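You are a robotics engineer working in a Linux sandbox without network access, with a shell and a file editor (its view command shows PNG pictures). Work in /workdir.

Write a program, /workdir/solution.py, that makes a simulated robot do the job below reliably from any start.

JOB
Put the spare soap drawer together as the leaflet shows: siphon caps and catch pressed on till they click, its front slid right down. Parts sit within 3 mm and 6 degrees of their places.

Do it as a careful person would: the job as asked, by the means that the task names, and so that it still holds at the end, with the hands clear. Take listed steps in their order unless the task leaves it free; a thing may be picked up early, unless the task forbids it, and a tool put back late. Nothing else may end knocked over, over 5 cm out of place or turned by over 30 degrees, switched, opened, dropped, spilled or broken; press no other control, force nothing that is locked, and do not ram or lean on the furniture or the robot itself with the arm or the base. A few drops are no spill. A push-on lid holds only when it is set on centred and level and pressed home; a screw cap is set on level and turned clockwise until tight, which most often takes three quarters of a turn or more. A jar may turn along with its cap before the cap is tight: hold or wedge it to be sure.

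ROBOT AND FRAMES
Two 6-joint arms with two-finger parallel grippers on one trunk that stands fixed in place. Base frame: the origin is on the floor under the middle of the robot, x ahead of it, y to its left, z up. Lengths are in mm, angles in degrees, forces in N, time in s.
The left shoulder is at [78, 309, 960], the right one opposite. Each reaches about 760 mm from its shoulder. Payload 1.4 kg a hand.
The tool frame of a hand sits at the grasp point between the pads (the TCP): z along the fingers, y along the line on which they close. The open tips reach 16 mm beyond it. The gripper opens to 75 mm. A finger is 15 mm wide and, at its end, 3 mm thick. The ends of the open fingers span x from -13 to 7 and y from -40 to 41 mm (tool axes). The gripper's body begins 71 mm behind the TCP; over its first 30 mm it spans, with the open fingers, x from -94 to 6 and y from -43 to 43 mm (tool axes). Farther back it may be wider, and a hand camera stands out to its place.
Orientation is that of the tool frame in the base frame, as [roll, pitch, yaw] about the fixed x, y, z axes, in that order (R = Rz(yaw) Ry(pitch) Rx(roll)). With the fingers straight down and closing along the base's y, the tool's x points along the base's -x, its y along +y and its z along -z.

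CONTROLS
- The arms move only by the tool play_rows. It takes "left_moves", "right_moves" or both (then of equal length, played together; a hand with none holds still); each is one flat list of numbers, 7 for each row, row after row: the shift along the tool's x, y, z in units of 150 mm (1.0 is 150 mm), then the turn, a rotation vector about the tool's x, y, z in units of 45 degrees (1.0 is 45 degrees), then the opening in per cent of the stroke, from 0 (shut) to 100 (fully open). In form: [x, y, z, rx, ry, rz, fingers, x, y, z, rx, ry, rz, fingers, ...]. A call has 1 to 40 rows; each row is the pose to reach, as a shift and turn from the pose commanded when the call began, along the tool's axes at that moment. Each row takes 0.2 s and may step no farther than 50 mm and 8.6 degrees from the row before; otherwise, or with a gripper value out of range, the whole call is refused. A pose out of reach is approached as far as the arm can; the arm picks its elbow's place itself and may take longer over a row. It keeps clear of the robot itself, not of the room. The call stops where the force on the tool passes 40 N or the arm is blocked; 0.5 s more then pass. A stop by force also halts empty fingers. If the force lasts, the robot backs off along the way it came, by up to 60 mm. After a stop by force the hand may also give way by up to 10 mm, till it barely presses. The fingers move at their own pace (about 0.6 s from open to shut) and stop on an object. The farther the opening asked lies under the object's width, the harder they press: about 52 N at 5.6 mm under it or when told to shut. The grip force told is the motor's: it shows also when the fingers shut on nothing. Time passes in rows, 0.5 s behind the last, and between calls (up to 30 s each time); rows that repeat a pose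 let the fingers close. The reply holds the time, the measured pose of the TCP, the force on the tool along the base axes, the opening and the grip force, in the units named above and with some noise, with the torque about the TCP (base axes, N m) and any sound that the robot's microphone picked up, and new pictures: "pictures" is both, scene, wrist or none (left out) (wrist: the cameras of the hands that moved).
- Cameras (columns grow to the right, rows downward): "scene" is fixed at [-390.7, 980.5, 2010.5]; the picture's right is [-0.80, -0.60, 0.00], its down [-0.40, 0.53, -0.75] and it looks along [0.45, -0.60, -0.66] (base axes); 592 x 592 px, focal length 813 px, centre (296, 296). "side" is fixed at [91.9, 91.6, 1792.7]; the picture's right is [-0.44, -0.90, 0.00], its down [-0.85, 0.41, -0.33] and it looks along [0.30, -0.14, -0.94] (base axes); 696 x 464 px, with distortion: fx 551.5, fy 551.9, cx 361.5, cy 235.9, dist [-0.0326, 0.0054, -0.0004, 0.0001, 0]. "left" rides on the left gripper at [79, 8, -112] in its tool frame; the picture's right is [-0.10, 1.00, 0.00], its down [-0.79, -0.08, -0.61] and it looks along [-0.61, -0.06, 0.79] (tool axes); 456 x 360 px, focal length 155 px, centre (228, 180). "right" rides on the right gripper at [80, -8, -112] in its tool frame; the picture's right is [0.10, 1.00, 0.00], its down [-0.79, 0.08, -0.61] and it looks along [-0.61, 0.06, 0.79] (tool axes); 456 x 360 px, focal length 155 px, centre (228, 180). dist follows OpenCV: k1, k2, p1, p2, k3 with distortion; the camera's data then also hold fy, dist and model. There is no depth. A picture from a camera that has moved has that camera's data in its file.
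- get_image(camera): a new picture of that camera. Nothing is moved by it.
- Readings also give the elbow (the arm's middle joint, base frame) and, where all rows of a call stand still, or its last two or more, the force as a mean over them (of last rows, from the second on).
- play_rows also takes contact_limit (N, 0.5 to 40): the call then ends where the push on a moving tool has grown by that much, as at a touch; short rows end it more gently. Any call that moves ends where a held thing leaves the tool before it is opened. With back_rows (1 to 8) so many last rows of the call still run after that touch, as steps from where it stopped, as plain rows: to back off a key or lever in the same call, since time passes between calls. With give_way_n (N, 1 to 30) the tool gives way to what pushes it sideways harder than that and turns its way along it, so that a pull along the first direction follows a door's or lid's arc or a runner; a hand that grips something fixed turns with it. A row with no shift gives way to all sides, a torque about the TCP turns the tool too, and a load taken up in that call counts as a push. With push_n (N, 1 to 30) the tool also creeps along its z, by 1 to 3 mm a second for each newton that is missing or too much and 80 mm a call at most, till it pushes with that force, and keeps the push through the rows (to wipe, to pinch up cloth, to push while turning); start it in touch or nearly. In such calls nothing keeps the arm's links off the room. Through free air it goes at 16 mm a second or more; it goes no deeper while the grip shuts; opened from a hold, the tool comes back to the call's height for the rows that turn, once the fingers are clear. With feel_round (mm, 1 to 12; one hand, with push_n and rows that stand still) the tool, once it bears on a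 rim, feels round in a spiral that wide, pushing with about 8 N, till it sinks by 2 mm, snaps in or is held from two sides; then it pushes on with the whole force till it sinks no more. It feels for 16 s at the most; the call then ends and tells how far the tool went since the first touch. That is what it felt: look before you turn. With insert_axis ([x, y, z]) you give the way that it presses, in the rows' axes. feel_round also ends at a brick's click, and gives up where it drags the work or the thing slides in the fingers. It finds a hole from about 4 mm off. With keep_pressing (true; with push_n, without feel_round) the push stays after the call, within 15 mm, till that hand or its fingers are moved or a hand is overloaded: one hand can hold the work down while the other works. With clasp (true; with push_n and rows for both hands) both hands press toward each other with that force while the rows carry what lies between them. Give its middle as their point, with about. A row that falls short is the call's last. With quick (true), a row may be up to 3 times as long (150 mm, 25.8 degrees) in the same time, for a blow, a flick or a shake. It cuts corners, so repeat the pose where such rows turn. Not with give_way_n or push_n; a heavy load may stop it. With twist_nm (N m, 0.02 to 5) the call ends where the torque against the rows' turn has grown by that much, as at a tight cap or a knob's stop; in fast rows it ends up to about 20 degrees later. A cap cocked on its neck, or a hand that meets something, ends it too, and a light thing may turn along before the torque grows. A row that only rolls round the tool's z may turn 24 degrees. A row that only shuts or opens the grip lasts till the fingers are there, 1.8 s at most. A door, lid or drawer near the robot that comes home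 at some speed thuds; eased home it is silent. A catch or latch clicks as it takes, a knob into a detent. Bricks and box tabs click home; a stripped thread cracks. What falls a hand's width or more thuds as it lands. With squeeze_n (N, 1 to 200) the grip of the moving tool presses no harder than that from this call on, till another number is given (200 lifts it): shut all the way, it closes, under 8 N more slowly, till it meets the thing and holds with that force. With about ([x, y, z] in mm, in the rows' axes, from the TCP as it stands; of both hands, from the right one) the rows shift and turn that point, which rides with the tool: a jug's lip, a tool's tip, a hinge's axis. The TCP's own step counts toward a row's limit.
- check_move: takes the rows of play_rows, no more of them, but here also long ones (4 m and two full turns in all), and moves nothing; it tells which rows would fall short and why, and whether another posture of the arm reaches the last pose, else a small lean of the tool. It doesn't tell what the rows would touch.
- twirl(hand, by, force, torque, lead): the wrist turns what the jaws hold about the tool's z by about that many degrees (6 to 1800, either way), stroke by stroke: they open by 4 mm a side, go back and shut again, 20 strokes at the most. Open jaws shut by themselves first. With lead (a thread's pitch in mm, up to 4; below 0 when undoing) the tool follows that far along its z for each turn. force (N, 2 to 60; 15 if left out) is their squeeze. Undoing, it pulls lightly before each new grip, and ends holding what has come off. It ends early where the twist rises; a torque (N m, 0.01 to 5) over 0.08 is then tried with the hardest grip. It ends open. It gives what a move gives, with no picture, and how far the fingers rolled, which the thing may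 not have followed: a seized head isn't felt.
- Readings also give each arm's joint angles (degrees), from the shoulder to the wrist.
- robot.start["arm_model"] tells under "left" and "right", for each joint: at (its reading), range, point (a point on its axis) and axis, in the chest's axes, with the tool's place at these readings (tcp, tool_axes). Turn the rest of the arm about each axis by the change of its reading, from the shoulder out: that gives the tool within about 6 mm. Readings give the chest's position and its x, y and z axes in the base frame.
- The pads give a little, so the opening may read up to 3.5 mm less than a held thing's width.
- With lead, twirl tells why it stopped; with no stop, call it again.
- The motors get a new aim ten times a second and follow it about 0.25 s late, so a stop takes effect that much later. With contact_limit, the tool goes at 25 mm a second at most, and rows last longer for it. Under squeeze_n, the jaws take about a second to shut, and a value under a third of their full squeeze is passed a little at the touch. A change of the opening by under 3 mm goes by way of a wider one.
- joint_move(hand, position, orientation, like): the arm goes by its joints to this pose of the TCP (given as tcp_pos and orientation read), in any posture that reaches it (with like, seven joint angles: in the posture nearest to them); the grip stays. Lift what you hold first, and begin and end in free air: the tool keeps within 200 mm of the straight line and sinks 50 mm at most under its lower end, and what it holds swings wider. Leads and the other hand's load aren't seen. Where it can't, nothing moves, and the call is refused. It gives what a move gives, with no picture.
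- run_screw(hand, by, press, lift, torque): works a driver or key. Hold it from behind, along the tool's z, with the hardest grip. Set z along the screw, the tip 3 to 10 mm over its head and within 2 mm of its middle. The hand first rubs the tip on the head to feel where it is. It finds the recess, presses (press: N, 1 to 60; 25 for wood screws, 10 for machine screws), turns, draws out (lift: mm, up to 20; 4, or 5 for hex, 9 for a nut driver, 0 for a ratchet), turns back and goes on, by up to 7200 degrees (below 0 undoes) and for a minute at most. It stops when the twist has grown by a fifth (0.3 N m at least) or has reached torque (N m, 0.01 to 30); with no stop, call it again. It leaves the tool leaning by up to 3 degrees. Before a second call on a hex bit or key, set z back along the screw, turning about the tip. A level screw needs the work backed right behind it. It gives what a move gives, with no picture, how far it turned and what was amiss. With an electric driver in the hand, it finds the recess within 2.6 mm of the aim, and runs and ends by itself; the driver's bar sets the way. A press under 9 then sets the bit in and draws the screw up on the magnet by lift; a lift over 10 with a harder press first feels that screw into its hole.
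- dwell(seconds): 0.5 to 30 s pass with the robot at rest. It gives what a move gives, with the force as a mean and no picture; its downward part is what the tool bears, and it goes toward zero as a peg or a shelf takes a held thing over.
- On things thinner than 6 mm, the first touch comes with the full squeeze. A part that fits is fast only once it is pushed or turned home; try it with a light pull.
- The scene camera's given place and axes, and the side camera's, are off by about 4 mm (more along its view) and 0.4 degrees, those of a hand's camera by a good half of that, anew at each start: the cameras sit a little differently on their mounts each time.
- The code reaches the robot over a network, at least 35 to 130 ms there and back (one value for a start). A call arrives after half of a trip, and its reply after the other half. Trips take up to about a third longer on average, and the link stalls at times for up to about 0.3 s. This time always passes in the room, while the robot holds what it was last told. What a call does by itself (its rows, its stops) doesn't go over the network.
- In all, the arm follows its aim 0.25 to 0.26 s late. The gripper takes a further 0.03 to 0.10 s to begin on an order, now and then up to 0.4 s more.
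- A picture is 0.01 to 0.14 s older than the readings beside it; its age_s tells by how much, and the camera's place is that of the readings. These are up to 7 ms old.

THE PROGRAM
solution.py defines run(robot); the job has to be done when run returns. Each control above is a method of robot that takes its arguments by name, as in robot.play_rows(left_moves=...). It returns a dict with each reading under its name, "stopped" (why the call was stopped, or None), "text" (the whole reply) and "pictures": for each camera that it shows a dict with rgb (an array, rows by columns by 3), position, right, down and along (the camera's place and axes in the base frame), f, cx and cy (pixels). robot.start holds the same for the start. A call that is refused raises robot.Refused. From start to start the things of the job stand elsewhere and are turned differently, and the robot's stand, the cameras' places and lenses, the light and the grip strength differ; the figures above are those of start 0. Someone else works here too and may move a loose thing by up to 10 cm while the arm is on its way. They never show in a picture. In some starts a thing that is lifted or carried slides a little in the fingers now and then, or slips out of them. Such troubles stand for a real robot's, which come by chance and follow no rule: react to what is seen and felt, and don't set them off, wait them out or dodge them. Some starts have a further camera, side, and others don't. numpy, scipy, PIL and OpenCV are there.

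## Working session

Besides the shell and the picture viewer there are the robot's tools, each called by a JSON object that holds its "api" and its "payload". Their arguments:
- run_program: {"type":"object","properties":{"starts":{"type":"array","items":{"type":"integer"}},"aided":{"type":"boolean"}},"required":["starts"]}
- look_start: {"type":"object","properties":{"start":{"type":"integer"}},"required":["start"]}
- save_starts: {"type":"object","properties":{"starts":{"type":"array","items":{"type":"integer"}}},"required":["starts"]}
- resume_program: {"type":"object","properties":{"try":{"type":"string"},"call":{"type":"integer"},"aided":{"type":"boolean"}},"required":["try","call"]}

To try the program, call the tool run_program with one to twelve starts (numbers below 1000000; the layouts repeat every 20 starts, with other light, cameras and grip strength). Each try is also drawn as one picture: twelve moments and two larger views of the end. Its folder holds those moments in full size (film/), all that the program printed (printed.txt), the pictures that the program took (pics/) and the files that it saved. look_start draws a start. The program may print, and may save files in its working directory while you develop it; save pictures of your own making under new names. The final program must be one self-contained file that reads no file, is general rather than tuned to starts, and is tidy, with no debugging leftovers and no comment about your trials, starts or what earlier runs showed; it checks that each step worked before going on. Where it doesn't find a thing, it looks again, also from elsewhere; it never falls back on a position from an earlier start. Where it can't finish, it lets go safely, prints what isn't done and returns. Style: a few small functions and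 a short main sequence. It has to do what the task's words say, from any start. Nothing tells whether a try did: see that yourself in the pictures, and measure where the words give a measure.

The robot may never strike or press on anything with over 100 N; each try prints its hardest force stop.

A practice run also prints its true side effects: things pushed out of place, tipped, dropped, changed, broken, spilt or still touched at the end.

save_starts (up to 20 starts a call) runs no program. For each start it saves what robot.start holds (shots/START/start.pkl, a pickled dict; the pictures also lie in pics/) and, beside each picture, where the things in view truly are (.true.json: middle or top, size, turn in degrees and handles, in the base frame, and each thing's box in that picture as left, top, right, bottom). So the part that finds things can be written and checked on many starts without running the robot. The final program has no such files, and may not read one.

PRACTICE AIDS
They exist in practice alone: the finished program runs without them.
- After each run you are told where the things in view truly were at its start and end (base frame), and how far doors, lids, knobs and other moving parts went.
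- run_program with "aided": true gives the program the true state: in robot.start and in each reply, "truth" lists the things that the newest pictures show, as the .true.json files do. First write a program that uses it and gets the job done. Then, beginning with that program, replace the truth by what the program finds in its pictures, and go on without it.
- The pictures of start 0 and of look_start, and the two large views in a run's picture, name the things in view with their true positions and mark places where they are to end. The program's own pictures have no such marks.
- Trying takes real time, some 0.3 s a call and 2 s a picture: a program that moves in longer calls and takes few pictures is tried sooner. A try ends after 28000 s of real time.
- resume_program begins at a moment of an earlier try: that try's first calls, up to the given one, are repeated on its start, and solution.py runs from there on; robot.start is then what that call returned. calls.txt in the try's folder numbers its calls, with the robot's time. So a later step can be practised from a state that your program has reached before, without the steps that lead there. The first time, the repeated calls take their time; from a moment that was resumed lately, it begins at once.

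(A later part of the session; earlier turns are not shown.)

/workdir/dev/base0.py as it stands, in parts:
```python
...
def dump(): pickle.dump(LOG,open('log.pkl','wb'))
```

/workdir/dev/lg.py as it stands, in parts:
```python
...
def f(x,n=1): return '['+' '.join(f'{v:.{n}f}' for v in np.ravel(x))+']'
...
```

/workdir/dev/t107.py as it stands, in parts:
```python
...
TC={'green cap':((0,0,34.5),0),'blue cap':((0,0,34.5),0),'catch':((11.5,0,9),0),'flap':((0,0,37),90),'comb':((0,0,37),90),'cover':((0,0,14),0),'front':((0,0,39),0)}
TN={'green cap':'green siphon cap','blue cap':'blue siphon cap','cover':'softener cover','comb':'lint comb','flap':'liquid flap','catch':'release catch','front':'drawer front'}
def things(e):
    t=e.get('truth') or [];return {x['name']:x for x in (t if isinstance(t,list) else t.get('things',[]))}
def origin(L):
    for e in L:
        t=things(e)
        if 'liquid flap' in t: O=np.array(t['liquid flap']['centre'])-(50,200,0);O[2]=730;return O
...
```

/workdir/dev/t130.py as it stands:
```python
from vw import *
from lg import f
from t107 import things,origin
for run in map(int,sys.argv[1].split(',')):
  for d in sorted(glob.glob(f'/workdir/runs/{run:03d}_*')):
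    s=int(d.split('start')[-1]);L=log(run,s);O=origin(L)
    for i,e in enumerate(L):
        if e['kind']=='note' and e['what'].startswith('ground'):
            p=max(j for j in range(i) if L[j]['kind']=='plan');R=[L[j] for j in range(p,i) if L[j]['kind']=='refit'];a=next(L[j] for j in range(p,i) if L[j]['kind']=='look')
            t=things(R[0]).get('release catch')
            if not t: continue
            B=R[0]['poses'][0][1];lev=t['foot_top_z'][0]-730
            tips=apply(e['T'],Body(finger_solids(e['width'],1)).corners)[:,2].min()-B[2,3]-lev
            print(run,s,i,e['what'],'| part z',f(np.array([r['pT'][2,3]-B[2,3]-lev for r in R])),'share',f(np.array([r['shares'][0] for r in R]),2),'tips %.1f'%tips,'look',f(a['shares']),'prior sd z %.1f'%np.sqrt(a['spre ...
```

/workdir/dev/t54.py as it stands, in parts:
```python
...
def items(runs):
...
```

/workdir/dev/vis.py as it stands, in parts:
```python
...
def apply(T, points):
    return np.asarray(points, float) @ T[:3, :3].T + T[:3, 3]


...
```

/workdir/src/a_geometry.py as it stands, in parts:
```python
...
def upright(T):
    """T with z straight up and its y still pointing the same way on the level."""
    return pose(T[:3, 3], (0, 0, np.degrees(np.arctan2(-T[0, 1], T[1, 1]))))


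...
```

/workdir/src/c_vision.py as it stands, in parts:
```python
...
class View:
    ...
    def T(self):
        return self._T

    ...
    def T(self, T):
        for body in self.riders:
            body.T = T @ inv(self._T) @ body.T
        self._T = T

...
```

```bash
cd /workdir/dev; python lg.py 33 6312,6314; python t130.py 33; python t107.py 33 catch
```

```text
== start 6312 t 612 cpu 38
 <3 board 0.69> F11green:0.66 F12blue :0.74 F14catch:0.83t5 F15front:0.71 F24cover:0.97t6
#27 green r4: s111:-0.3*
#122 blue  r4: s195:-0.0*
#206 cover l8: s284:0.4
#295 comb l3: s370:5.2
#379 flap l4: s465:-0.5
#476 catch r8: r480:0.00 TROUBLE481 it is not where it was F495catch:0.93t177
== start 6314 t 1064 cpu 59
 <3 board 0.78> F11green:0.80 F12blue :0.81 F14catch:0.69 F15front:0.81 F24cover:0.92t6
#27 green r5: s107:-0.2*
#118 blue  r4: s189:0.7*
#200 cover l4: s281:7.0 s311:7.1 G316[-0.7 4.6 -3.3] s355:-1.4
#365 comb l3: s431:0.3
#440 flap l3: s521:-0.1
#531 catch l7: <554 ground -0.1 F5> s596:-1.0*
#605 front r5: P634[-6.6 0.1 -5.1] s665:61.0 s687:59.8 s712:29.5 s733:55.7 s754:55.7 s773:58.4 s805:28.9 s822:56.0 TROUBLE824 it does not go in L832[0.9 0.5][-0.4 0.8 -6.0]!3 L843[0.4 0.4][0.0 0.0 0.0]!6 L845[0.8 0.3][0.0 0.0 0.0]!6 L847[0.6 0.5][-1.2 -1.9 1.9]!6 F848front:0.55?0.93 L852[0.8 0.2][0.0 0.0 0.0]!6 L854[0.9 0.2][0.0 0.0 0.0]!6 L856[0.9 0.2][-0.7 1.3 -2.5]!6 F857front:0.65?0.76t85
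33 6300 565 ground -0.2 F4 | part z [0.7 0.6] share [0.90 0.74] tips 1.9 look [0.9 0.7] prior sd z 2.7 miss z 1.2
33 6300 619 ground 0.0 F5 | part z [0.0 -0.2] share [0.86 0.76] tips 1.3 look [0.9 0.8] prior sd z 2.9 miss z 1.7
33 6301 532 ground -0.3 F5 | part z [0.4 0.8] share [0.87 0.88] tips 2.0 look [0.9 0.8] prior sd z 2.0 miss z 0.6
33 6303 548 ground 1.8 F5 | part z [0.5 0.6] share [0.75 0.73] tips 3.9 look [0.5 0.9] prior sd z 2.7 miss z -0.8
33 6304 570 ground 0.7 F8 | part z [0.6 0.2] share [0.91 0.90] tips 2.4 look [0.8 0.9] prior sd z 1.6 miss z -0.2
33 6306 492 ground 0.7 F4 | part z [0.3 0.8] share [0.80 0.65] tips 3.0 look [0.9 0.9] prior sd z 3.9 miss z -0.6
33 6308 489 ground -1.8 F5 | part z [3.7 2.9] share [0.96 0.83] tips 2.5 look [0.9 0.7] prior sd z 2.2 miss z -0.1
33 6309 477 ground -0.6 F6 | part z [0.6 0.1] share [0.88 0.76] tips 1.0 look [1.0 0.8] prior sd z 2.2 miss z 0.7
33 6314 554 ground -0.1 F5 | part z [0.3 0.2] share [0.85 0.70] tips 1.6 look [0.9 0.9] prior sd z 3.6 miss z -1.1
33 6316 523 ground -0.4 F5 | part z [0.1 -0.0] share [0.80 0.87] tips 1.1 look [0.7 0.9] prior sd z 3.4 miss z -1.8
33 6317 736 ground 1.2 F4 | part z [0.2 1.2] share [0.61 0.64] tips 3.8 look [0.9 0.8] prior sd z 3.6 miss z -0.8
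33 6319 539 ground 8.3 F6 | part z [0.3 1.3] share [0.85 0.85] tips 11.0 look [0.9 0.9] prior sd z 2.2 miss z 2.0
33 6300 577 1 g off [0.0 0.2 -0.1] slip [1.4 -0.7 -0.1] wide [1.5 -1.1 -0.5] [0.84 0.84] err [-0.5 0.7 0.7] tilt 1 0 -> ('plan', 0, None)
33 6300 630 1 g off [0.0 1.8 0.2] slip [-1.7 0.4 0.3] wide [-1.4 0.5 2.5] [0.87 0.87] err [1.8 0.4 -1.2] tilt 0 0 -> ('stop', -2, True)
33 6300 646 2 g off [0.0 1.8 0.2] slip [-1.9 0.4 0.3] wide [-1.7 0.6 2.0] [0.83 0.89] err [2.2 -0.4 -1.5] tilt 1 0 -> ('stop', -2, True)
33 6301 544 1 g off [0.5 1.1 -0.1] slip [3.5 -0.9 -0.1] wide [-0.1 -0.8 -5.3] [0.70 0.67] err [-2.3 0.0 -0.9] tilt 2 1 -> ('stop', -1, True)
33 6301 556 2 g off [0.5 1.1 -0.1] slip [0.1 -0.3 -0.1] wide [-0.0 -0.3 -0.3] [0.84 0.83] err [0.3 -0.9 -0.8] tilt 0 0 -> ('stop', -1, True)
33 6303 561 1 g off [-0.4 -0.5 -0.4] slip [-0.7 0.1 0.1] wide [-1.7 -0.4 -3.1] [0.68 0.69] err [-0.5 0.0 0.3] tilt 1 1 -> ('stop', 0, True)
33 6303 575 2 g off [-0.4 -0.5 -0.4] slip [-1.4 0.1 -0.1] wide [-1.5 0.2 -0.2] [0.76 0.74] err [-0.1 -0.1 0.1] tilt 1 0 -> ('stop', 0, True)
33 6304 584 1 g off [-0.0 1.4 0.0] slip [-0.1 -0.2 0.0] wide [0.1 -0.4 0.0] [0.84 0.84] err [1.6 -0.3 -0.5] tilt 2 1 -> ('stop', 0, True)
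33 6304 596 2 g off [-0.0 1.4 0.0] slip [0.4 -0.1 0.1] wide [1.5 -0.1 1.9] [0.85 0.87] err [0.0 -0.5 -0.9] tilt 1 0 -> ('stop', 0, True)
33 6306 505 1 g off [0.6 1.1 -0.0] slip [-1.4 0.2 0.0] wide [-1.1 0.2 1.4] [0.76 0.86] err [1.2 0.4 0.9] tilt 0 0 -> ('stop', 0, True)
33 6306 518 2 g off [0.6 1.1 -0.0] slip [-1.8 0.6 0.1] wide [-1.8 0.7 0.6] [0.79 0.83] err [1.4 -0.2 0.6] tilt 0 0 -> ('stop', 0, True)
33 6308 505 1 g off [0.6 -1.1 0.3] slip [-1.5 0.3 0.1] wide [1.7 -0.0 4.7] [0.78 0.84] err [-0.0 -0.9 0.2] tilt 1 0 -> ('stop', 0, True)
33 6308 518 2 g off [0.6 -1.1 0.3] slip [-1.7 0.6 0.2] wide [-0.6 0.2 2.0] [0.79 0.80] err [-0.3 -1.0 -0.0] tilt 2 0 -> ('stop', 0, True)
33 6309 489 1 g off [0.6 1.3 -0.1] slip [-0.8 0.2 0.1] wide [-1.2 -1.1 -16.5] [0.76 0.66] err [-0.1 0.0 -0.3] tilt 0 0 -> ('stop', -1, True)
33 6309 502 2 g off [0.6 1.3 -0.1] slip [-1.0 0.3 -0.2] wide [-1.6 0.7 -0.8] [0.84 0.84] err [0.1 -0.3 -0.2] tilt 0 0 -> ('stop', -1, True)
33 6314 565 1 g off [-0.2 0.5 -0.1] slip [-0.5 0.3 0.3] wide [-0.3 0.3 1.9] [0.78 0.85] err [1.3 -0.5 -0.7] tilt 0 0 -> ('stop', -1, True)
33 6314 580 2 g off [-0.2 0.5 -0.1] slip [-0.7 0.3 0.3] wide [-0.6 0.5 1.8] [0.78 0.81] err [1.7 0.0 0.3] tilt 0 0 -> ('stop', -1, True)
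33 6316 539 1 g off [-0.1 1.4 -0.1] slip [-1.3 0.1 -0.1] wide [-1.4 0.2 -0.3] [0.83 0.83] err [2.6 1.5 -2.2] tilt 2 0 -> ('stop', -2, True)
33 6316 551 2 g off [-0.1 1.4 -0.1] slip [-1.7 0.5 -0.0] wide [-1.9 0.7 -0.1] [0.79 0.81] err [2.6 0.2 -2.3] tilt 2 0 -> ('stop', -2, True)
33 6317 753 1 g off [-1.0 -0.3 -0.1] slip [0.2 0.5 0.2] wide [0.3 0.5 1.3] [0.77 0.72] err [0.3 0.7 -0.3] tilt 1 0 -> ('stop', 9, False)
33 6317 767 2 P off [-1.0 -0.3 -0.1] slip [-1.3 0.1 -6.2] wide [-1.3 0.1 -6.2] [0.65 0.76] err [0.5 1.3 2.4] tilt 1 7 -> ('stop', 9, False)
33 6319 558 1 g off [-0.4 -0.4 -0.1] slip [1.2 -0.1 0.0] wide [3.0 -0.0 3.9] [0.73 0.79] err [0.1 -0.7 0.4] tilt 2 1 -> ('stop', 0, True)
33 6319 569 2 g off [-0.4 -0.4 -0.1] slip [1.8 0.0 0.1] wide [1.7 0.1 -0.2] [0.88 0.88] err [-1.3 0.2 0.8] tilt 2 0 -> ('stop', 0, True)
```

```bash
cd /workdir/dev; python t107.py 33 front; python lg.py 33 6314 1 600 860; cat vw.py pl.py t98.py h.py
```

```text
33 6300 703 1 g off [-0.1 -0.4 0.1] slip [2.0 -0.2 -0.0] wide [-0.4 -0.0 -0.6] [0.76 0.79 0.83] err [-3.3 -0.8 0.5] tilt 0 1 -> ('plan', 0, None)
33 6300 753 1 g off [0.1 -0.1 0.0] slip [0.8 -0.3 -0.0] wide [0.8 -0.4 -0.0] [0.85 0.85 0.81] err [-0.3 0.8 0.4] tilt 1 0 -> ('stop', 0, np.False_)
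33 6300 764 2 g off [0.1 -0.1 0.0] slip [0.8 -0.6 -0.1] wide [0.8 -0.7 -0.1] [0.85 0.86 0.82] err [-0.2 0.7 0.3] tilt 1 0 -> ('stop', 0, np.False_)
33 6301 612 1 g off [-0.0 0.4 -0.1] slip [-0.3 0.2 -0.2] wide [-0.4 0.3 -0.3] [0.78 0.78 0.78] err [0.5 0.7 0.6] tilt 1 0 -> ('stop', 0, np.False_)
33 6301 623 2 g off [-0.0 0.4 -0.1] slip [-0.3 0.3 -0.3] wide [-0.2 0.3 -0.7] [0.75 0.74 0.74] err [0.0 -0.2 -0.3] tilt 0 0 -> ('stop', 0, np.False_)
33 6303 685 1 g off [-0.1 -0.1 -0.2] slip [0.6 0.2 0.3] wide [0.6 0.2 0.3] [0.58 0.62 0.57] err [0.3 -0.8 0.2] tilt 0 1 -> ('stop', 1, np.False_)
33 6303 696 2 g off [-0.1 -0.1 -0.2] slip [0.5 -0.5 0.1] wide [0.5 -0.4 0.2] [0.63 0.61 0.57] err [0.1 -0.6 1.2] tilt 1 0 -> ('stop', 1, np.False_)
33 6304 656 1 g off [0.8 0.8 0.2] slip [0.4 -0.2 -0.5] wide [0.3 -0.2 -0.6] [0.79 0.79 0.75] err [-0.1 0.1 0.6] tilt 1 1 -> ('stop', 1, np.False_)
33 6304 668 2 g off [0.8 0.8 0.2] slip [0.3 -0.2 -0.5] wide [0.3 -0.2 -0.5] [0.78 0.79 0.74] err [0.4 0.9 0.2] tilt 1 0 -> ('stop', 1, np.False_)
33 6306 569 1 g off [0.2 1.1 0.1] slip [0.3 0.1 0.1] wide [0.3 0.1 0.1] [0.74 0.74 0.73] err [0.2 0.5 0.3] tilt 1 0 -> ('stop', 1, np.False_)
33 6306 580 2 G off [0.2 1.1 0.1] slip [0.2 4.7 -0.2] wide [0.2 1.4 -0.2] [0.61 0.65 0.76] err [0.2 0.4 1.5] tilt 1 1 -> ('stop', 1, np.False_)
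33 6308 577 1 g off [0.1 1.4 0.1] slip [0.2 -0.4 -0.6] wide [-3.1 -1.3 -3.1] [0.73 0.81 0.74] err [-0.2 0.2 1.1] tilt 1 1 -> ('stop', 1, np.False_)
33 6308 589 2 g off [0.1 1.4 0.1] slip [0.2 -0.4 -0.6] wide [-3.3 -1.2 -3.2] [0.80 0.80 0.80] err [0.2 0.4 0.9] tilt 0 0 -> ('stop', 1, np.False_)
33 6309 555 1 g off [0.1 -0.6 -0.2] slip [-0.3 0.4 0.1] wide [-0.5 0.4 -0.8] [0.83 0.81 0.82] err [0.3 0.2 -0.2] tilt 1 0 -> ('stop', 55, np.False_)
33 6309 567 2 g off [0.1 -0.6 -0.2] slip [-0.4 0.0 -0.4] wide [-0.5 0.3 -0.8] [0.75 0.79 0.79] err [0.2 0.2 0.3] tilt 1 1 -> ('stop', 55, np.False_)
33 6314 634 1 P off [0.3 0.1 -0.0] slip [-6.6 0.1 -5.1] wide [-6.6 0.1 -5.1] [0.64 0.77 0.68] err [4.2 1.0 1.9] tilt 1 5 -> ('stop', 61, np.False_)
33 6314 653 2 g off [0.3 0.1 -0.0] slip [1.2 -0.0 0.0] wide [1.2 -0.0 0.0] [0.69 0.69 0.76] err [2.9 0.8 1.4] tilt 4 1 -> ('stop', 61, np.False_)
33 6316 601 1 g off [-0.2 -0.3 -0.2] slip [0.3 -1.0 0.2] wide [-0.7 -0.6 -0.7] [0.76 0.78 0.73] err [-2.2 -0.4 1.0] tilt 0 0 -> ('plan', 0, None)
33 6316 650 1 g off [0.1 0.4 -0.2] slip [-0.4 -0.1 -0.2] wide [-0.4 0.1 -0.6] [0.71 0.77 0.72] err [-0.0 0.4 0.1] tilt 1 0 -> ('stop', 0, np.False_)
33 6316 663 2 g off [0.1 0.4 -0.2] slip [-0.4 -0.1 0.1] wide [-0.4 -0.1 0.1] [0.73 0.74 0.71] err [-0.1 0.0 1.1] tilt 1 1 -> ('stop', 0, np.False_)
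33 6317 837 1 g off [0.3 0.9 0.1] slip [0.4 0.0 -0.1] wide [0.3 0.1 -0.2] [0.68 0.67 0.64] err [0.1 0.4 1.5] tilt 1 0 -> ('stop', 1, np.False_)
33 6317 848 2 g off [0.3 0.9 0.1] slip [0.4 0.2 -0.0] wide [0.2 -0.8 -1.0] [0.66 0.68 0.69] err [0.3 0.2 0.4] tilt 0 0 -> ('stop', 1, np.False_)
33 6319 628 1 g off [-0.6 -0.4 -0.1] slip [-0.7 0.1 -0.3] wide [-0.7 0.2 -0.3] [0.75 0.74 0.71] err [-0.7 -0.4 0.9] tilt 1 0 -> ('stop', 55, np.False_)
33 6319 640 2 g off [-0.6 -0.4 -0.1] slip [-0.7 0.1 -0.3] wide [-0.7 0.2 -0.3] [0.75 0.75 0.75] err [0.1 -0.2 1.0] tilt 0 0 -> ('stop', 55, np.False_)
== start 6314 t 1064 cpu 59
 L600[0.8 0.8][-0.1 -0.4 0.8] r601:0.74 seat[-0.1 -0.2 0.0]
#605 front r5: L608[0.9 0.7][0.8 0.8 0.7] r609:0.78 L618[1.0 1.0][0.0 0.0 0.0] r619:0.77 w15.3 L633[0.9 0.9][-0.6 -0.4 -1.2] P634[-6.6 0.1 -5.1][-6.6 0.1 -5.1][0.64 0.77 0.68] r635:0.77 L652[0.9 0.9][0.6 1.1 -0.3] g653[1.2 -0.0 0.0][1.2 -0.0 0.0][0.69 0.69 0.76] r654:0.69 s665:61.0 L669[0.9 0.9][-0.2 0.3 -0.2] g670[1.2 -0.1 0.0][2.8 -0.4 -0.8][0.68 0.70 0.73] r671:0.68 s687:59.8 L691[0.9 1.0][-1.0 0.0 -0.3] g692[1.0 -0.1 -0.0][0.2 -1.6 -2.8][0.67 0.72 0.74] r693:0.67 s712:29.5 L722[0.9 0.6][0.0 -1.1 -1.4] g723[1.1 0.2 -0.0][1.9 -0.5 -1.3][0.72 0.75 0.73] r724:0.72 U731[0.7 0.5 0.5] s733:55.7 U741[-0.5 1.4 0.9] L742[0.9 0.7][-1.2 -0.3 -0.3] g743[1.3 -0.3 0.2][2.6 -1.1 -0.7][0.69 0.72 0.76] r744:0.69 s754:55.7 L762[0.9 0.7][-0.2 1.1 -0.8] g763[1.4 -0.2 0.3][2.7 -1.0 -0.6][0.67 0.72 0.72] r764:0.67 U771[0.6 0.7 -0.2] s773:58.4 L780[0.9 0.9][0.6 0.8 2.0] g781[1.2 -0.3 0.2][3.0 -1.0 -0.5][0.72 0.78 0.76] r782:0.72 s805:28.9 U813[-1.5 0.1 -1.5] L814[0.9 0.6][-2.1 -1.2 -1.7] g815[1.0 0.1 0.0][1.8 -0.5 -1.3][0.71 0.78 0.73] r816:0.71 s822:56.0 TROUBLE824 it does not go in L832[0.9 0.5][-0.4 0.8 -6.0]!3 g833[1.2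 0.2 0.3][5.8 0.8 4.4][0.71 0.75 0.74] r834:0.71 L843[0.4 0.4][0.0 0.0 0.0]!6 L845[0.8 0.3][0.0 0.0 0.0]!6 L847[0.6 0.5][-1.2 -1.9 1.9]!6 F848front:0.55?0.93 L852[0.8 0.2][0.0 0.0 0.0]!6 L854[0.9 0.2][0.0 0.0 0.0]!6 L856[0.9 0.2][-0.7 1.3 -2.5]!6 F857front:0.65?0.76t85
from h import *
PARTS={p.name:p for p in make_parts()};BS,DS=board_solids(),drawer_solids()
RINGS=True
def mkview(L,i):
    """view of log entry i (look or refit) with its scene"""
    e=L[i];j=i
    while L[j]['kind']!='look': j-=1
    a=L[j];sc=[];v=View(dict(rgb=e['rgb'],f=e['f'],cx=e['centre'][0],cy=e['centre'][1]),e['cam'],sc);v.named={}
    P=e["poses"];P=P[:10]+P[11:] if len(P)>12 and P[10][0]==3 and P[11][0]==4 else P;P=P[:9]+P[10:12] if len(P)>11 and P[9][0]==1 else P[:11];poses=[p for p in P if p[1] is not None];n=len(poses)
    for k,(name,T) in enumerate(poses):
        S=BS if k==0 else DS if k==1 else finger_solids(a['width'],1 if a['side']=='right' else -1) if k==n-2 else palm_solids(a["width"]) if k==n-1 else PARTS[name].solids
        sc.append(Body(S,T));v.named[name]=sc[-1]
    if RINGS: sc.insert(-2,Body(stand_solids(),sc[0].T))
    v.a=a;v.e=e
    return v
def crop(L,i,k=4,size=110,raw=False):
    v=mkview(L,i);e=L[i];b=v.named.get(e.get('part') or v.a['held'])
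    if size>=360: im=draw(v,[] if raw else [v.scene[0],v.scene[1]]+v.scene[2:-2],k,gamma=.8)
    else:
        c=v.project(apply(b.T,b.corners).mean(0)) if b else v.project(v.a['T'][:3,3]);im=draw(v,[] if raw else ([b] if b else [])+[v.scene[1]],k,(c[0],c[1],size,size),gamma=.8)
    cv2.putText(im,str(i),(3,14),0,.5,(255,255,0));return im
if __name__=='__main__':
    a=sys.argv[1:];run=int(a[0]);k,size,n=int(a[1]),int(a[2]),int(a[3]);ims=[]
    for x in a[4:]:
        s,ii=x.split(':');L=log(run,s)
        for i in ii.split(','): ims.append(crop(L,int(i.rstrip('r')),k,size,i.endswith('r')))
    save('a.png',grid(ims,n))
from h import *
from lg import f
run,s,a,b=map(int,sys.argv[1:5]);L=log(run,s);step=int(sys.argv[5]) if len(sys.argv)>5 else 1
for j in range(a,b):
    e=L[j];k=e['kind']
    if k=='play':
        if (j-a)%step==0 or j>b-4: print(j,f(e['T'][:3,3]),f(e['force'],0),f(e['lag']),e['width'],(e['stopped'] or '')[:300] and e['text'][60:330])
    elif k=='look': print(j,k,f(e['shares']),f(e['miss']),f(e['joints'],0),f(e['T'][:3,2],2))
    elif k=='refit': print(j,k,f(e['pT'][:3,3]),f(e['pT'][:3,2],2),f(e['shares'],2))
    elif k=='grip': print(j,k,f(e['slip']),f(e['wide']),f(e['shares'],2))
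    elif k=='stop': print(j,k,round(e['left'],1),f(e['gap']),e['click'])
    else: print(j,k)
from vw import *
# truth against belief for the held part
def tp(name,t):
    TC={'green cap':((0,0,34.5),0),'blue cap':((0,0,34.5),0),'catch':((11.5,0,9),0),'flap':((0,0,37),90),'comb':((0,0,37),90),'cover':((0,0,14),0),'front':((0,0,39),0)}
    return np.array(t['centre']),TC[name][0]
TN={'green cap':'green siphon cap','blue cap':'blue siphon cap','cover':'softener cover','comb':'lint comb','flap':'liquid flap','catch':'release catch','front':'drawer front'}
run,s,lo,hi=map(int,sys.argv[1:5]);L=log(run,s)
def things(e):
    t=e.get('truth') or [];return {x['name']:x for x in (t if isinstance(t,list) else t.get('things',[]))}
O=None
for e in L:
    t=things(e)
    if 'liquid flap' in t: O=np.array(t['liquid flap']['centre'])-(50,200,0);O[2]=730;break
for i in range(lo,hi):
    if i<len(L) and L[i]['kind']=='refit':
        e=L[i];t=things(e).get(TN[e['part']]);B=e['poses'][0][1];T=e['pT']
        if t: c,o=tp(e['part'],t);print(i,e['part'],'belief',apply(T,o)-B[:3,3],'tilt',turn_of(T@inv(upright(T)))[:2],'yaw %.1f'%turn_of(upright(T))[2],'truth',c-O,t['tilt'],t['yaw'],'drawer',change(B,e['poses'][1][1])[[0,1,5]])
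from common import *
import time,sys
np.set_printoptions(suppress=True,linewidth=220,precision=2)
for f in sorted(glob.glob('/workdir/src/[a-z]_*.py')): exec(compile(open(f).read(),f,'exec'))
def debug(*a,**k): pass
def rtcp(r,h):
    T=np.eye(4);T[:3,:3]=Rotation.from_euler('xyz',r[h+'_orientation'],degrees=True).as_matrix();T[:3,3]=r[h+'_tcp_pos'];return T
def pcam(p):
    T=np.eye(4);T[:3,:3]=Rotation.from_matrix(np.c_[p['right'],p['down'],p['along']]).as_matrix();T[:3,3]=p['position'];return T
def draw(v,bodies,k=3,crop=None,spacing=2,gamma=1):
    im=cv2.resize((255*(v.rgb/255)**gamma).astype(np.uint8),None,fx=k,fy=k,interpolation=cv2.INTER_CUBIC)
    for b,col in zip(bodies,itertools.cycle([(255,0,0),(255,255,0),(255,0,255),(0,255,255)])):
        P,n=v.edge_points(b,spacing)
        for x,y in v.project(P)*k: im[int(y):int(y)+1+(k>3),int(x):int(x)+1+(k>3)]=col
    if crop is not None:
        x,y,w,h=[int(c) for c in crop];x=int(np.clip(x-w//2,0,456-w));y=int(np.clip(y-h//2,0,360-h));im=im[y*k:(y+h)*k,x*k:(x+w)*k]
    return flip(im)
NAMES={'green siphon cap':(lambda:cap_solids(GREEN),(0,0,34.5),0),'blue siphon cap':(lambda:cap_solids(BLUE),(0,0,34.5),0),'release catch':(catch_solids,(11.5,0,9),0),'liquid flap':(lambda:plate_solids(SLATE),(0,0,37),90),'lint comb':(lambda:plate_solids(BLACK),(0,0,37),90),'softener cover':(cover_solids,(0,0,14),0),'drawer front':(front_solids,(0,0,39),0)}
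def truepose(t):
    T=pose(t['centre'],(0,0,t['yaw']+NAMES[t['name']][2]))@pose(-np.array(NAMES[t['name']][1]))
    if t['tilt']==0: T[2,3]=t['foot_top_z'][0]
    return T
def views9(tags=None,starts=S9):
    import common
    lock={(s,tag):T for s,tag,c,T,left,q in pickle.load(open('/workdir/dev/lock9.pkl','rb'))};BS,DS=board_solids(),drawer_solids();SS={n:x[0]() for n,x in NAMES.items()}
    for s in starts:
        O=common.board(s);tr=truth(s)
        for tag,c,p,r in pics(9,None,s):
            if tag=='start' or (tags and tag not in tags): continue
            T=lock[s,tag];H=T@inv(pcam(p))@rtcp(r,c)
            v=View(p,T,[Body(BS,pose(O)),Body(DS,pose(O)),Body(finger_solids(75,1 if c=='right' else -1),H),Body(palm_solids(75),H)])
            v.parts={n:Body(SS[n],truepose(tr[n])) for n in NAMES if n in tr};v.s,v.tag,v.tr,v.O=s,tag,tr,O
            yield v
```

```bash
cd /workdir/dev; python t98.py 33 6314 600 860; python vw.py 33 4 170 2 6314:635r,635,654r,654
```

```text
601 catch belief [ 37.83 112.59  64.57] tilt [0.23 0.21] yaw -90.1 truth [ 38. 113.  64.] 0 -91.0 drawer [ 1.11  0.41 -0.  ]
609 front belief [   0.01 -283.9    41.05] tilt [-0.61  0.23] yaw -89.9 truth [   0. -284.   39.] 0 -90.0 drawer [1.54 0.57 0.03]
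619 front belief [  -0.56 -283.69   40.91] tilt [-0.75  0.14] yaw -89.9 truth [   0. -284.   39.] 0 -90.0 drawer [1.54 0.57 0.03]
635 front belief [   4.25 -127.03  125.92] tilt [ 0.8  -4.94] yaw -90.0 truth [   0. -128.  124.] 1 -90.0 drawer [ 2.02  0.63 -0.03]
654 front belief [   2.9  -126.25  100.38] tilt [ 0.43 -0.52] yaw -90.1 truth [   0. -127.   99.] 4 -90.0 drawer [2.17 0.69 0.01]
671 front belief [   1.59 -127.63  101.64] tilt [-0.1   0.08] yaw -90.0 truth [  -1. -129.  100.] 4 -90.0 drawer [2.18 0.72 0.02]
693 front belief [   2.8  -127.09  101.65] tilt [ 0.15 -0.12] yaw -90.4 truth [   0. -128.  100.] 4 -91.0 drawer [1.88 0.37 0.03]
724 front belief [  -0.04 -130.52   99.97] tilt [-0.65 -0.1 ] yaw -90.2 truth [  -2. -133.   99.] 5 -90.0 drawer [-2.68 -1.02  0.27]
744 front belief [  -2.76 -129.94   99.94] tilt [-0.43  0.35] yaw -89.8 truth [  -5. -131.   98.] 5 -90.0 drawer [-7.02 -2.12  0.6 ]
764 front belief [  -6.42 -131.29   98.63] tilt [0.2  0.24] yaw -89.4 truth [  -8. -132.   97.] 4 -90.0 drawer [-11.13  -3.64   0.74]
782 front belief [  -7.33 -131.43  102.45] tilt [0.17 0.06] yaw -89.6 truth [  -9. -133.  101.] 4 -90.0 drawer [-15.4   -9.98   0.3 ]
816 front belief [ -17.18 -139.67  100.68] tilt [-0.35 -0.27] yaw -89.7 truth [ -19. -141.  100.] 4 -90.0 drawer [-20.61  -9.51   0.58]
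834 front belief [   2.99 -298.06   78.4 ] tilt [-3.93  0.06] yaw -90.8 truth [   2. -300.   83.] 6 -91.0 drawer [ 3.2  -5.34 -0.68]
```

View /workdir/v/a.png

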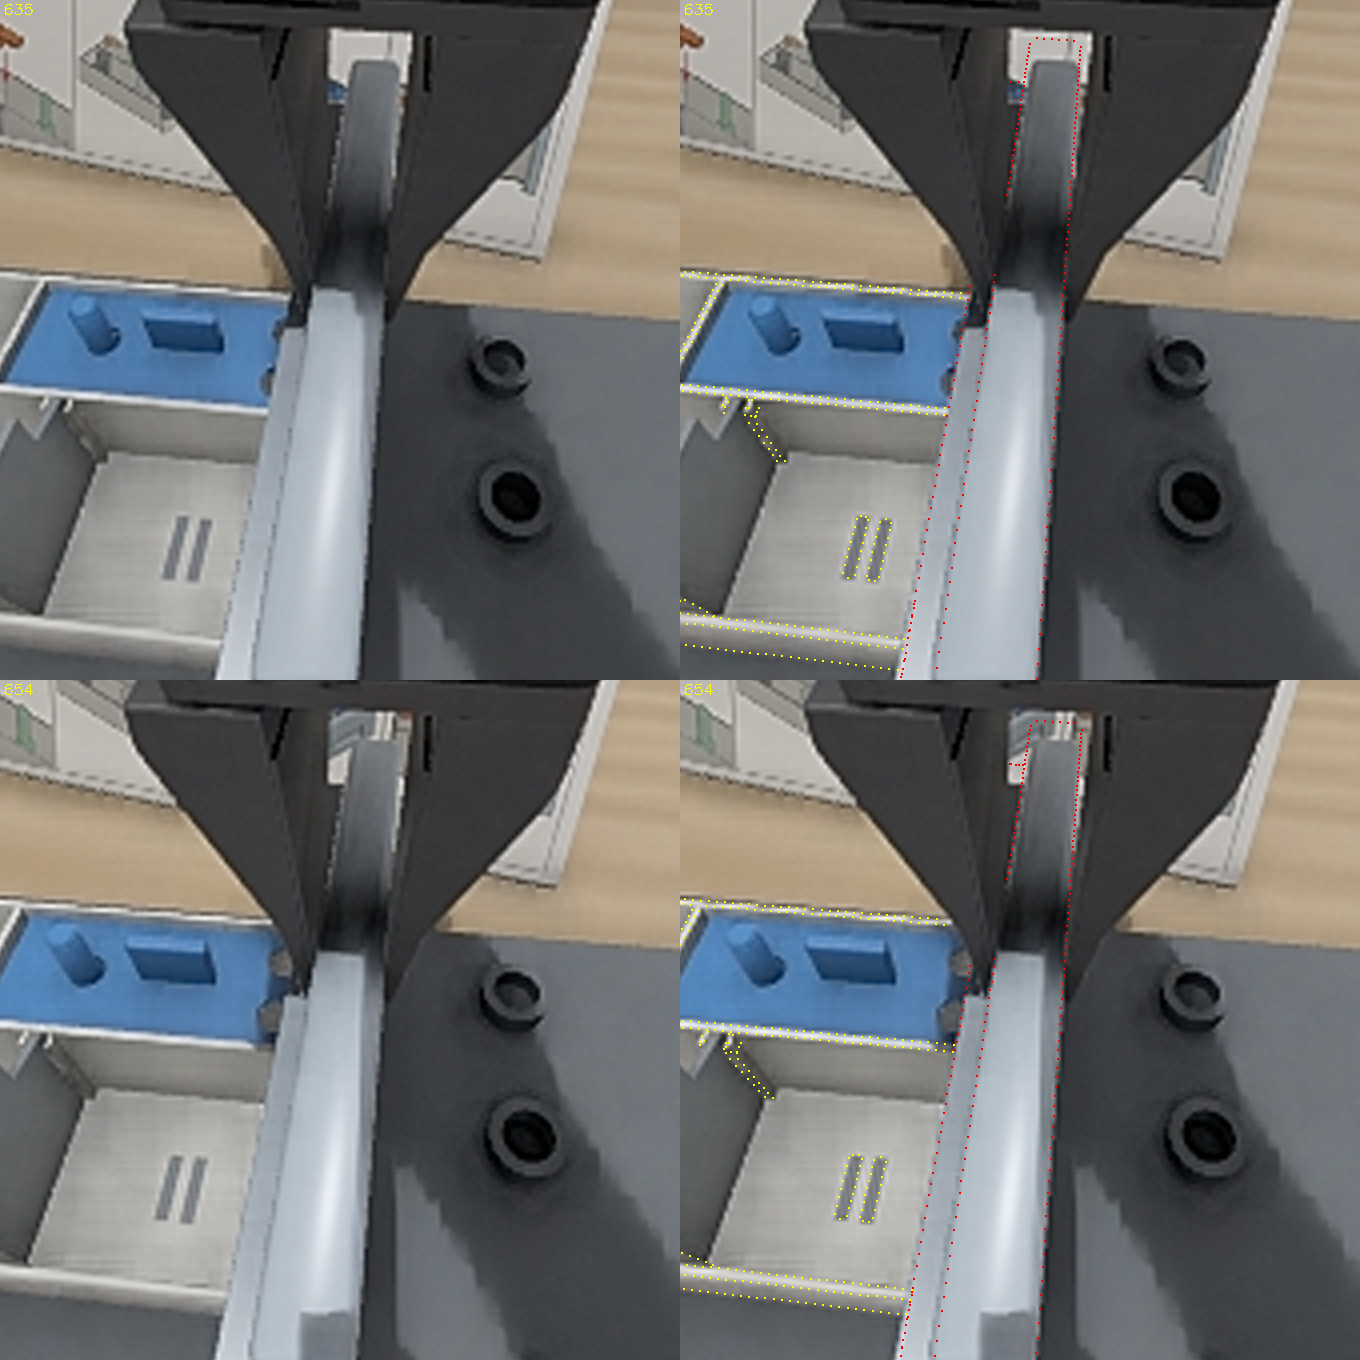

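```bash
cd /workdir/dev; cat > t131.py <<'E'
from vw import *
from lg import f
from t107 import things,origin,TN,TC
import pickle
D=[]
for run in map(int,sys.argv[1].split(',')):
  for d in sorted(glob.glob(f'/workdir/runs/{run:03d}_*')):
    s=int(d.split('start')[-1])
    try: L=log(run,s)
    except Exception: continue
    O=origin(L);n=0;touched=0
    if O is None: continue
    for i,e in enumerate(L):
        if e['kind']=='shut': n=0;touched=0
        if e['kind']=='stop': touched+=1
        if e['kind']=='grip':
            n+=1;name=e['held'];r=L[i+1];t=things(r).get(TN[name])
            if not t: continue
            B=r['poses'][0][1];T=r['pT'];err=apply(T,TC[name][0])-B[:3,3]-(np.array(t['centre'])-O)
            U=upright(e['T'])[:3,:3];nxt=next((x for x in L[i:] if x['kind'] in('stop','trouble','plan')),None)
            j=max(j for j in range(i) if L[j]['kind']=='look');k=max(j for j in range(i) if L[j]['kind']=='shut');g0=next(L[j]['grip'] for j in range(k+1,i) if L[j]['kind']=='play')
            D.append(dict(run=run,s=s,i=i,n=n,touched=touched,name=name,L=[{k:v for k,v in L[j].items() if k not in('rgb','truth')},e,{k:v for k,v in r.items() if k!='truth'}],t=t,O=O,g0=g0,nxt=nxt and (nxt['kind'],round(nxt.get('left',0)),nxt.get('click'))))
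            if e.get('slid'): print(run,s,i,name,n,'touched',touched,'gPG'[e.get('slid',0)],'slip',f(e['slip'][[0,2,4]]),f(e['shares'],2),'err',f(err@U),'tilt true',t['tilt'],'belief %.0f'%np.degrees(np.arccos(T[2,2])),'->',nxt and (nxt['kind'],round(nxt.get('left',0)),nxt.get('click')))
for name in TN: pickle.dump([d for d in D if d['name']==name],open('g_'+name.split()[0]+'.pkl','wb'))
print(len(D))
E
python t131.py 24,25,26,27,28,29,30,31,32,33; ls -la g_*.pkl
```

```text
24 1 259 front 1 touched 0 P slip [-6.3 8.9 0.5] [0.55 0.81] err [1.7 -2.4 4.5] tilt true 3 belief 2 -> ('plan', 0, None)
24 13 119 front 1 touched 0 P slip [-2.1 -1.4 -5.9] [0.47 0.68] err [4.5 -0.1 3.4] tilt true 97 belief 97 -> ('plan', 0, None)
24 13 366 front 1 touched 0 P slip [1.9 7.0 -0.4] [0.55 0.77] err [-2.6 -0.2 1.9] tilt true 1 belief 1 -> ('plan', 0, None)
24 8 156 front 1 touched 0 P slip [-0.8 5.9 -2.4] [0.63 0.82] err [-0.1 -0.5 4.5] tilt true 2 belief 3 -> ('plan', 0, None)
25 14 280 green cap 1 touched 0 P slip [4.3 6.7 2.6] [0.39 0.53] err [16.5 -32.5 4.4] tilt true 2 belief 2 -> ('stop', -6, False)
25 14 292 green cap 2 touched 0 P slip [0.9 7.6 -0.7] [0.58 0.76] err [15.9 -32.3 -1.8] tilt true 1 belief 1 -> ('stop', -6, False)
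25 9 113 green cap 1 touched 0 P slip [-0.7 3.0 1.7] [0.73 0.86] err [5.3 3.0 -0.7] tilt true 91 belief 91 -> ('plan', 0, None)
27 3007 928 front 6 touched 4 P slip [2.5 6.5 0.9] [0.61 0.70] err [-0.3 0.7 1.6] tilt true 0 belief 0 -> ('stop', 56, np.False_)
28 5000 313 cover 1 touched 0 P slip [-2.3 4.0 -3.3] [0.67 0.76] err [-0.1 -0.1 -0.5] tilt true 3 belief 3 -> ('stop', 1, np.False_)
28 5011 224 cover 1 touched 0 P slip [-0.6 4.9 0.4] [0.67 0.75] err [1.8 0.4 -2.3] tilt true 3 belief 0 -> ('stop', -1, np.False_)
28 5011 235 cover 2 touched 0 P slip [-1.2 2.2 0.3] [0.63 0.81] err [2.5 -0.1 -4.3] tilt true 3 belief 0 -> ('stop', -1, np.False_)
28 5014 391 cover 6 touched 4 P slip [1.4 4.2 1.7] [0.72 0.77] err [-0.4 1.1 -0.2] tilt true 1 belief 2 -> ('stop', 8, np.False_)
28 5016 739 front 1 touched 0 P slip [3.5 6.0 0.9] [0.59 0.72] err [0.7 -0.3 -6.7] tilt true 0 belief 1 -> ('stop', -6, np.False_)
29 6000 750 front 2 touched 0 P slip [-3.5 5.8 -2.8] [0.45 0.62 0.60] err [-1.4 -0.8 -5.2] tilt true 1 belief 2 -> ('stop', 10, np.False_)
29 6004 227 cover 1 touched 0 P slip [0.6 4.6 -4.1] [0.61 0.74 0.77] err [0.2 -0.0 -0.2] tilt true 3 belief 4 -> ('stop', -1, np.False_)
29 6015 470 catch 2 touched 0 G slip [-1.7 0.3 3.9] [0.47 0.28 0.59] err [1.5 0.5 -0.3] tilt true 2 belief 4 -> ('stop', 0, True)
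29 6017 509 catch 1 touched 0 G slip [0.9 -0.4 0.7] [0.66 0.76 0.78] err [0.7 -0.5 0.4] tilt true 1 belief 1 -> ('stop', 0, True)
29 6019 219 cover 1 touched 0 P slip [1.7 2.5 -0.4] [0.66 0.79 0.67] err [0.5 -0.5 -2.6] tilt true 0 belief 0 -> ('stop', -1, np.False_)
30 6107 83 catch 2 touched 0 P slip [-1.3 -0.4 -4.0] [0.68 0.80] err [-0.1 1.2 3.3] tilt true 1 belief 4 -> ('stop', 2, True)
30 6119 61 catch 1 touched 0 P slip [0.2 0.4 -5.8] [0.53 0.72] err [-1.6 -0.1 5.5] tilt true 1 belief 6 -> ('plan', 0, None)
32 6204 611 front 1 touched 0 G slip [-0.4 4.8 -1.1] [0.66 0.76 0.78] err [0.2 0.8 -0.0] tilt true 1 belief 1 -> ('stop', 54, np.False_)
32 6207 548 catch 1 touched 0 P slip [0.1 -0.0 2.1] [0.56 0.69] err [-1.9 0.8 1.7] tilt true 0 belief 2 -> ('stop', 2, True)
32 6208 508 catch 1 touched 0 P slip [2.3 -0.6 3.5] [0.73 0.89] err [-3.1 -0.8 2.5] tilt true 1 belief 4 -> ('stop', 9, False)
32 6215 674 front 1 touched 0 P slip [-5.0 -1.0 -4.1] [0.61 0.75 0.68] err [2.6 1.5 2.2] tilt true 1 belief 5 -> ('stop', 61, np.False_)
32 6215 925 front 1 touched 0 G slip [-1.5 4.8 -2.3] [0.64 0.70 0.74] err [1.0 1.7 0.5] tilt true 2 belief 3 -> ('stop', 54, np.False_)
33 6304 238 cover 1 touched 0 P slip [1.9 1.9 -2.4] [0.79 0.84 0.81] err [1.1 0.5 -0.9] tilt true 1 belief 2 -> ('stop', 7, np.False_)
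33 6306 580 front 2 touched 0 G slip [0.2 4.7 -0.2] [0.61 0.65 0.76] err [0.2 0.4 1.5] tilt true 1 belief 1 -> ('stop', 1, np.False_)
33 6314 316 cover 4 touched 2 G slip [-0.7 4.6 -3.3] [0.66 0.81 0.78] err [1.2 0.5 -1.3] tilt true 3 belief 3 -> ('stop', -1, np.False_)
33 6314 634 front 1 touched 0 P slip [-6.6 0.1 -5.1] [0.64 0.77 0.68] err [4.2 1.0 1.9] tilt true 1 belief 5 -> ('stop', 61, np.False_)
33 6317 478 cover 1 touched 0 G slip [-1.0 5.0 -0.5] [0.61 0.74 0.69] err [2.8 0.5 -2.5] tilt true 2 belief 1 -> ('stop', 1, np.False_)
33 6317 767 catch 2 touched 0 P slip [-1.3 0.1 -6.2] [0.65 0.76] err [0.5 1.3 2.4] tilt true 1 belief 7 -> ('stop', 9, False)
1087
-rw-r--r-- 1 agent agent  59756129 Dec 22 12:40 g_blue.pkl
-rw-r--r-- 1 agent agent  91193980 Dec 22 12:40 g_catch.pkl
-rw-r--r-- 1 agent agent  58796895 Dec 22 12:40 g_comb.pkl
-rw-r--r-- 1 agent agent  86140648 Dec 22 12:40 g_cover.pkl
-rw-r--r-- 1 agent agent  58815937 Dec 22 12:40 g_flap.pkl
-rw-r--r-- 1 agent agent 101667879 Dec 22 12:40 g_front.pkl
-rw-r--r-- 1 agent agent  85097023 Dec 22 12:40 g_green.pkl
```

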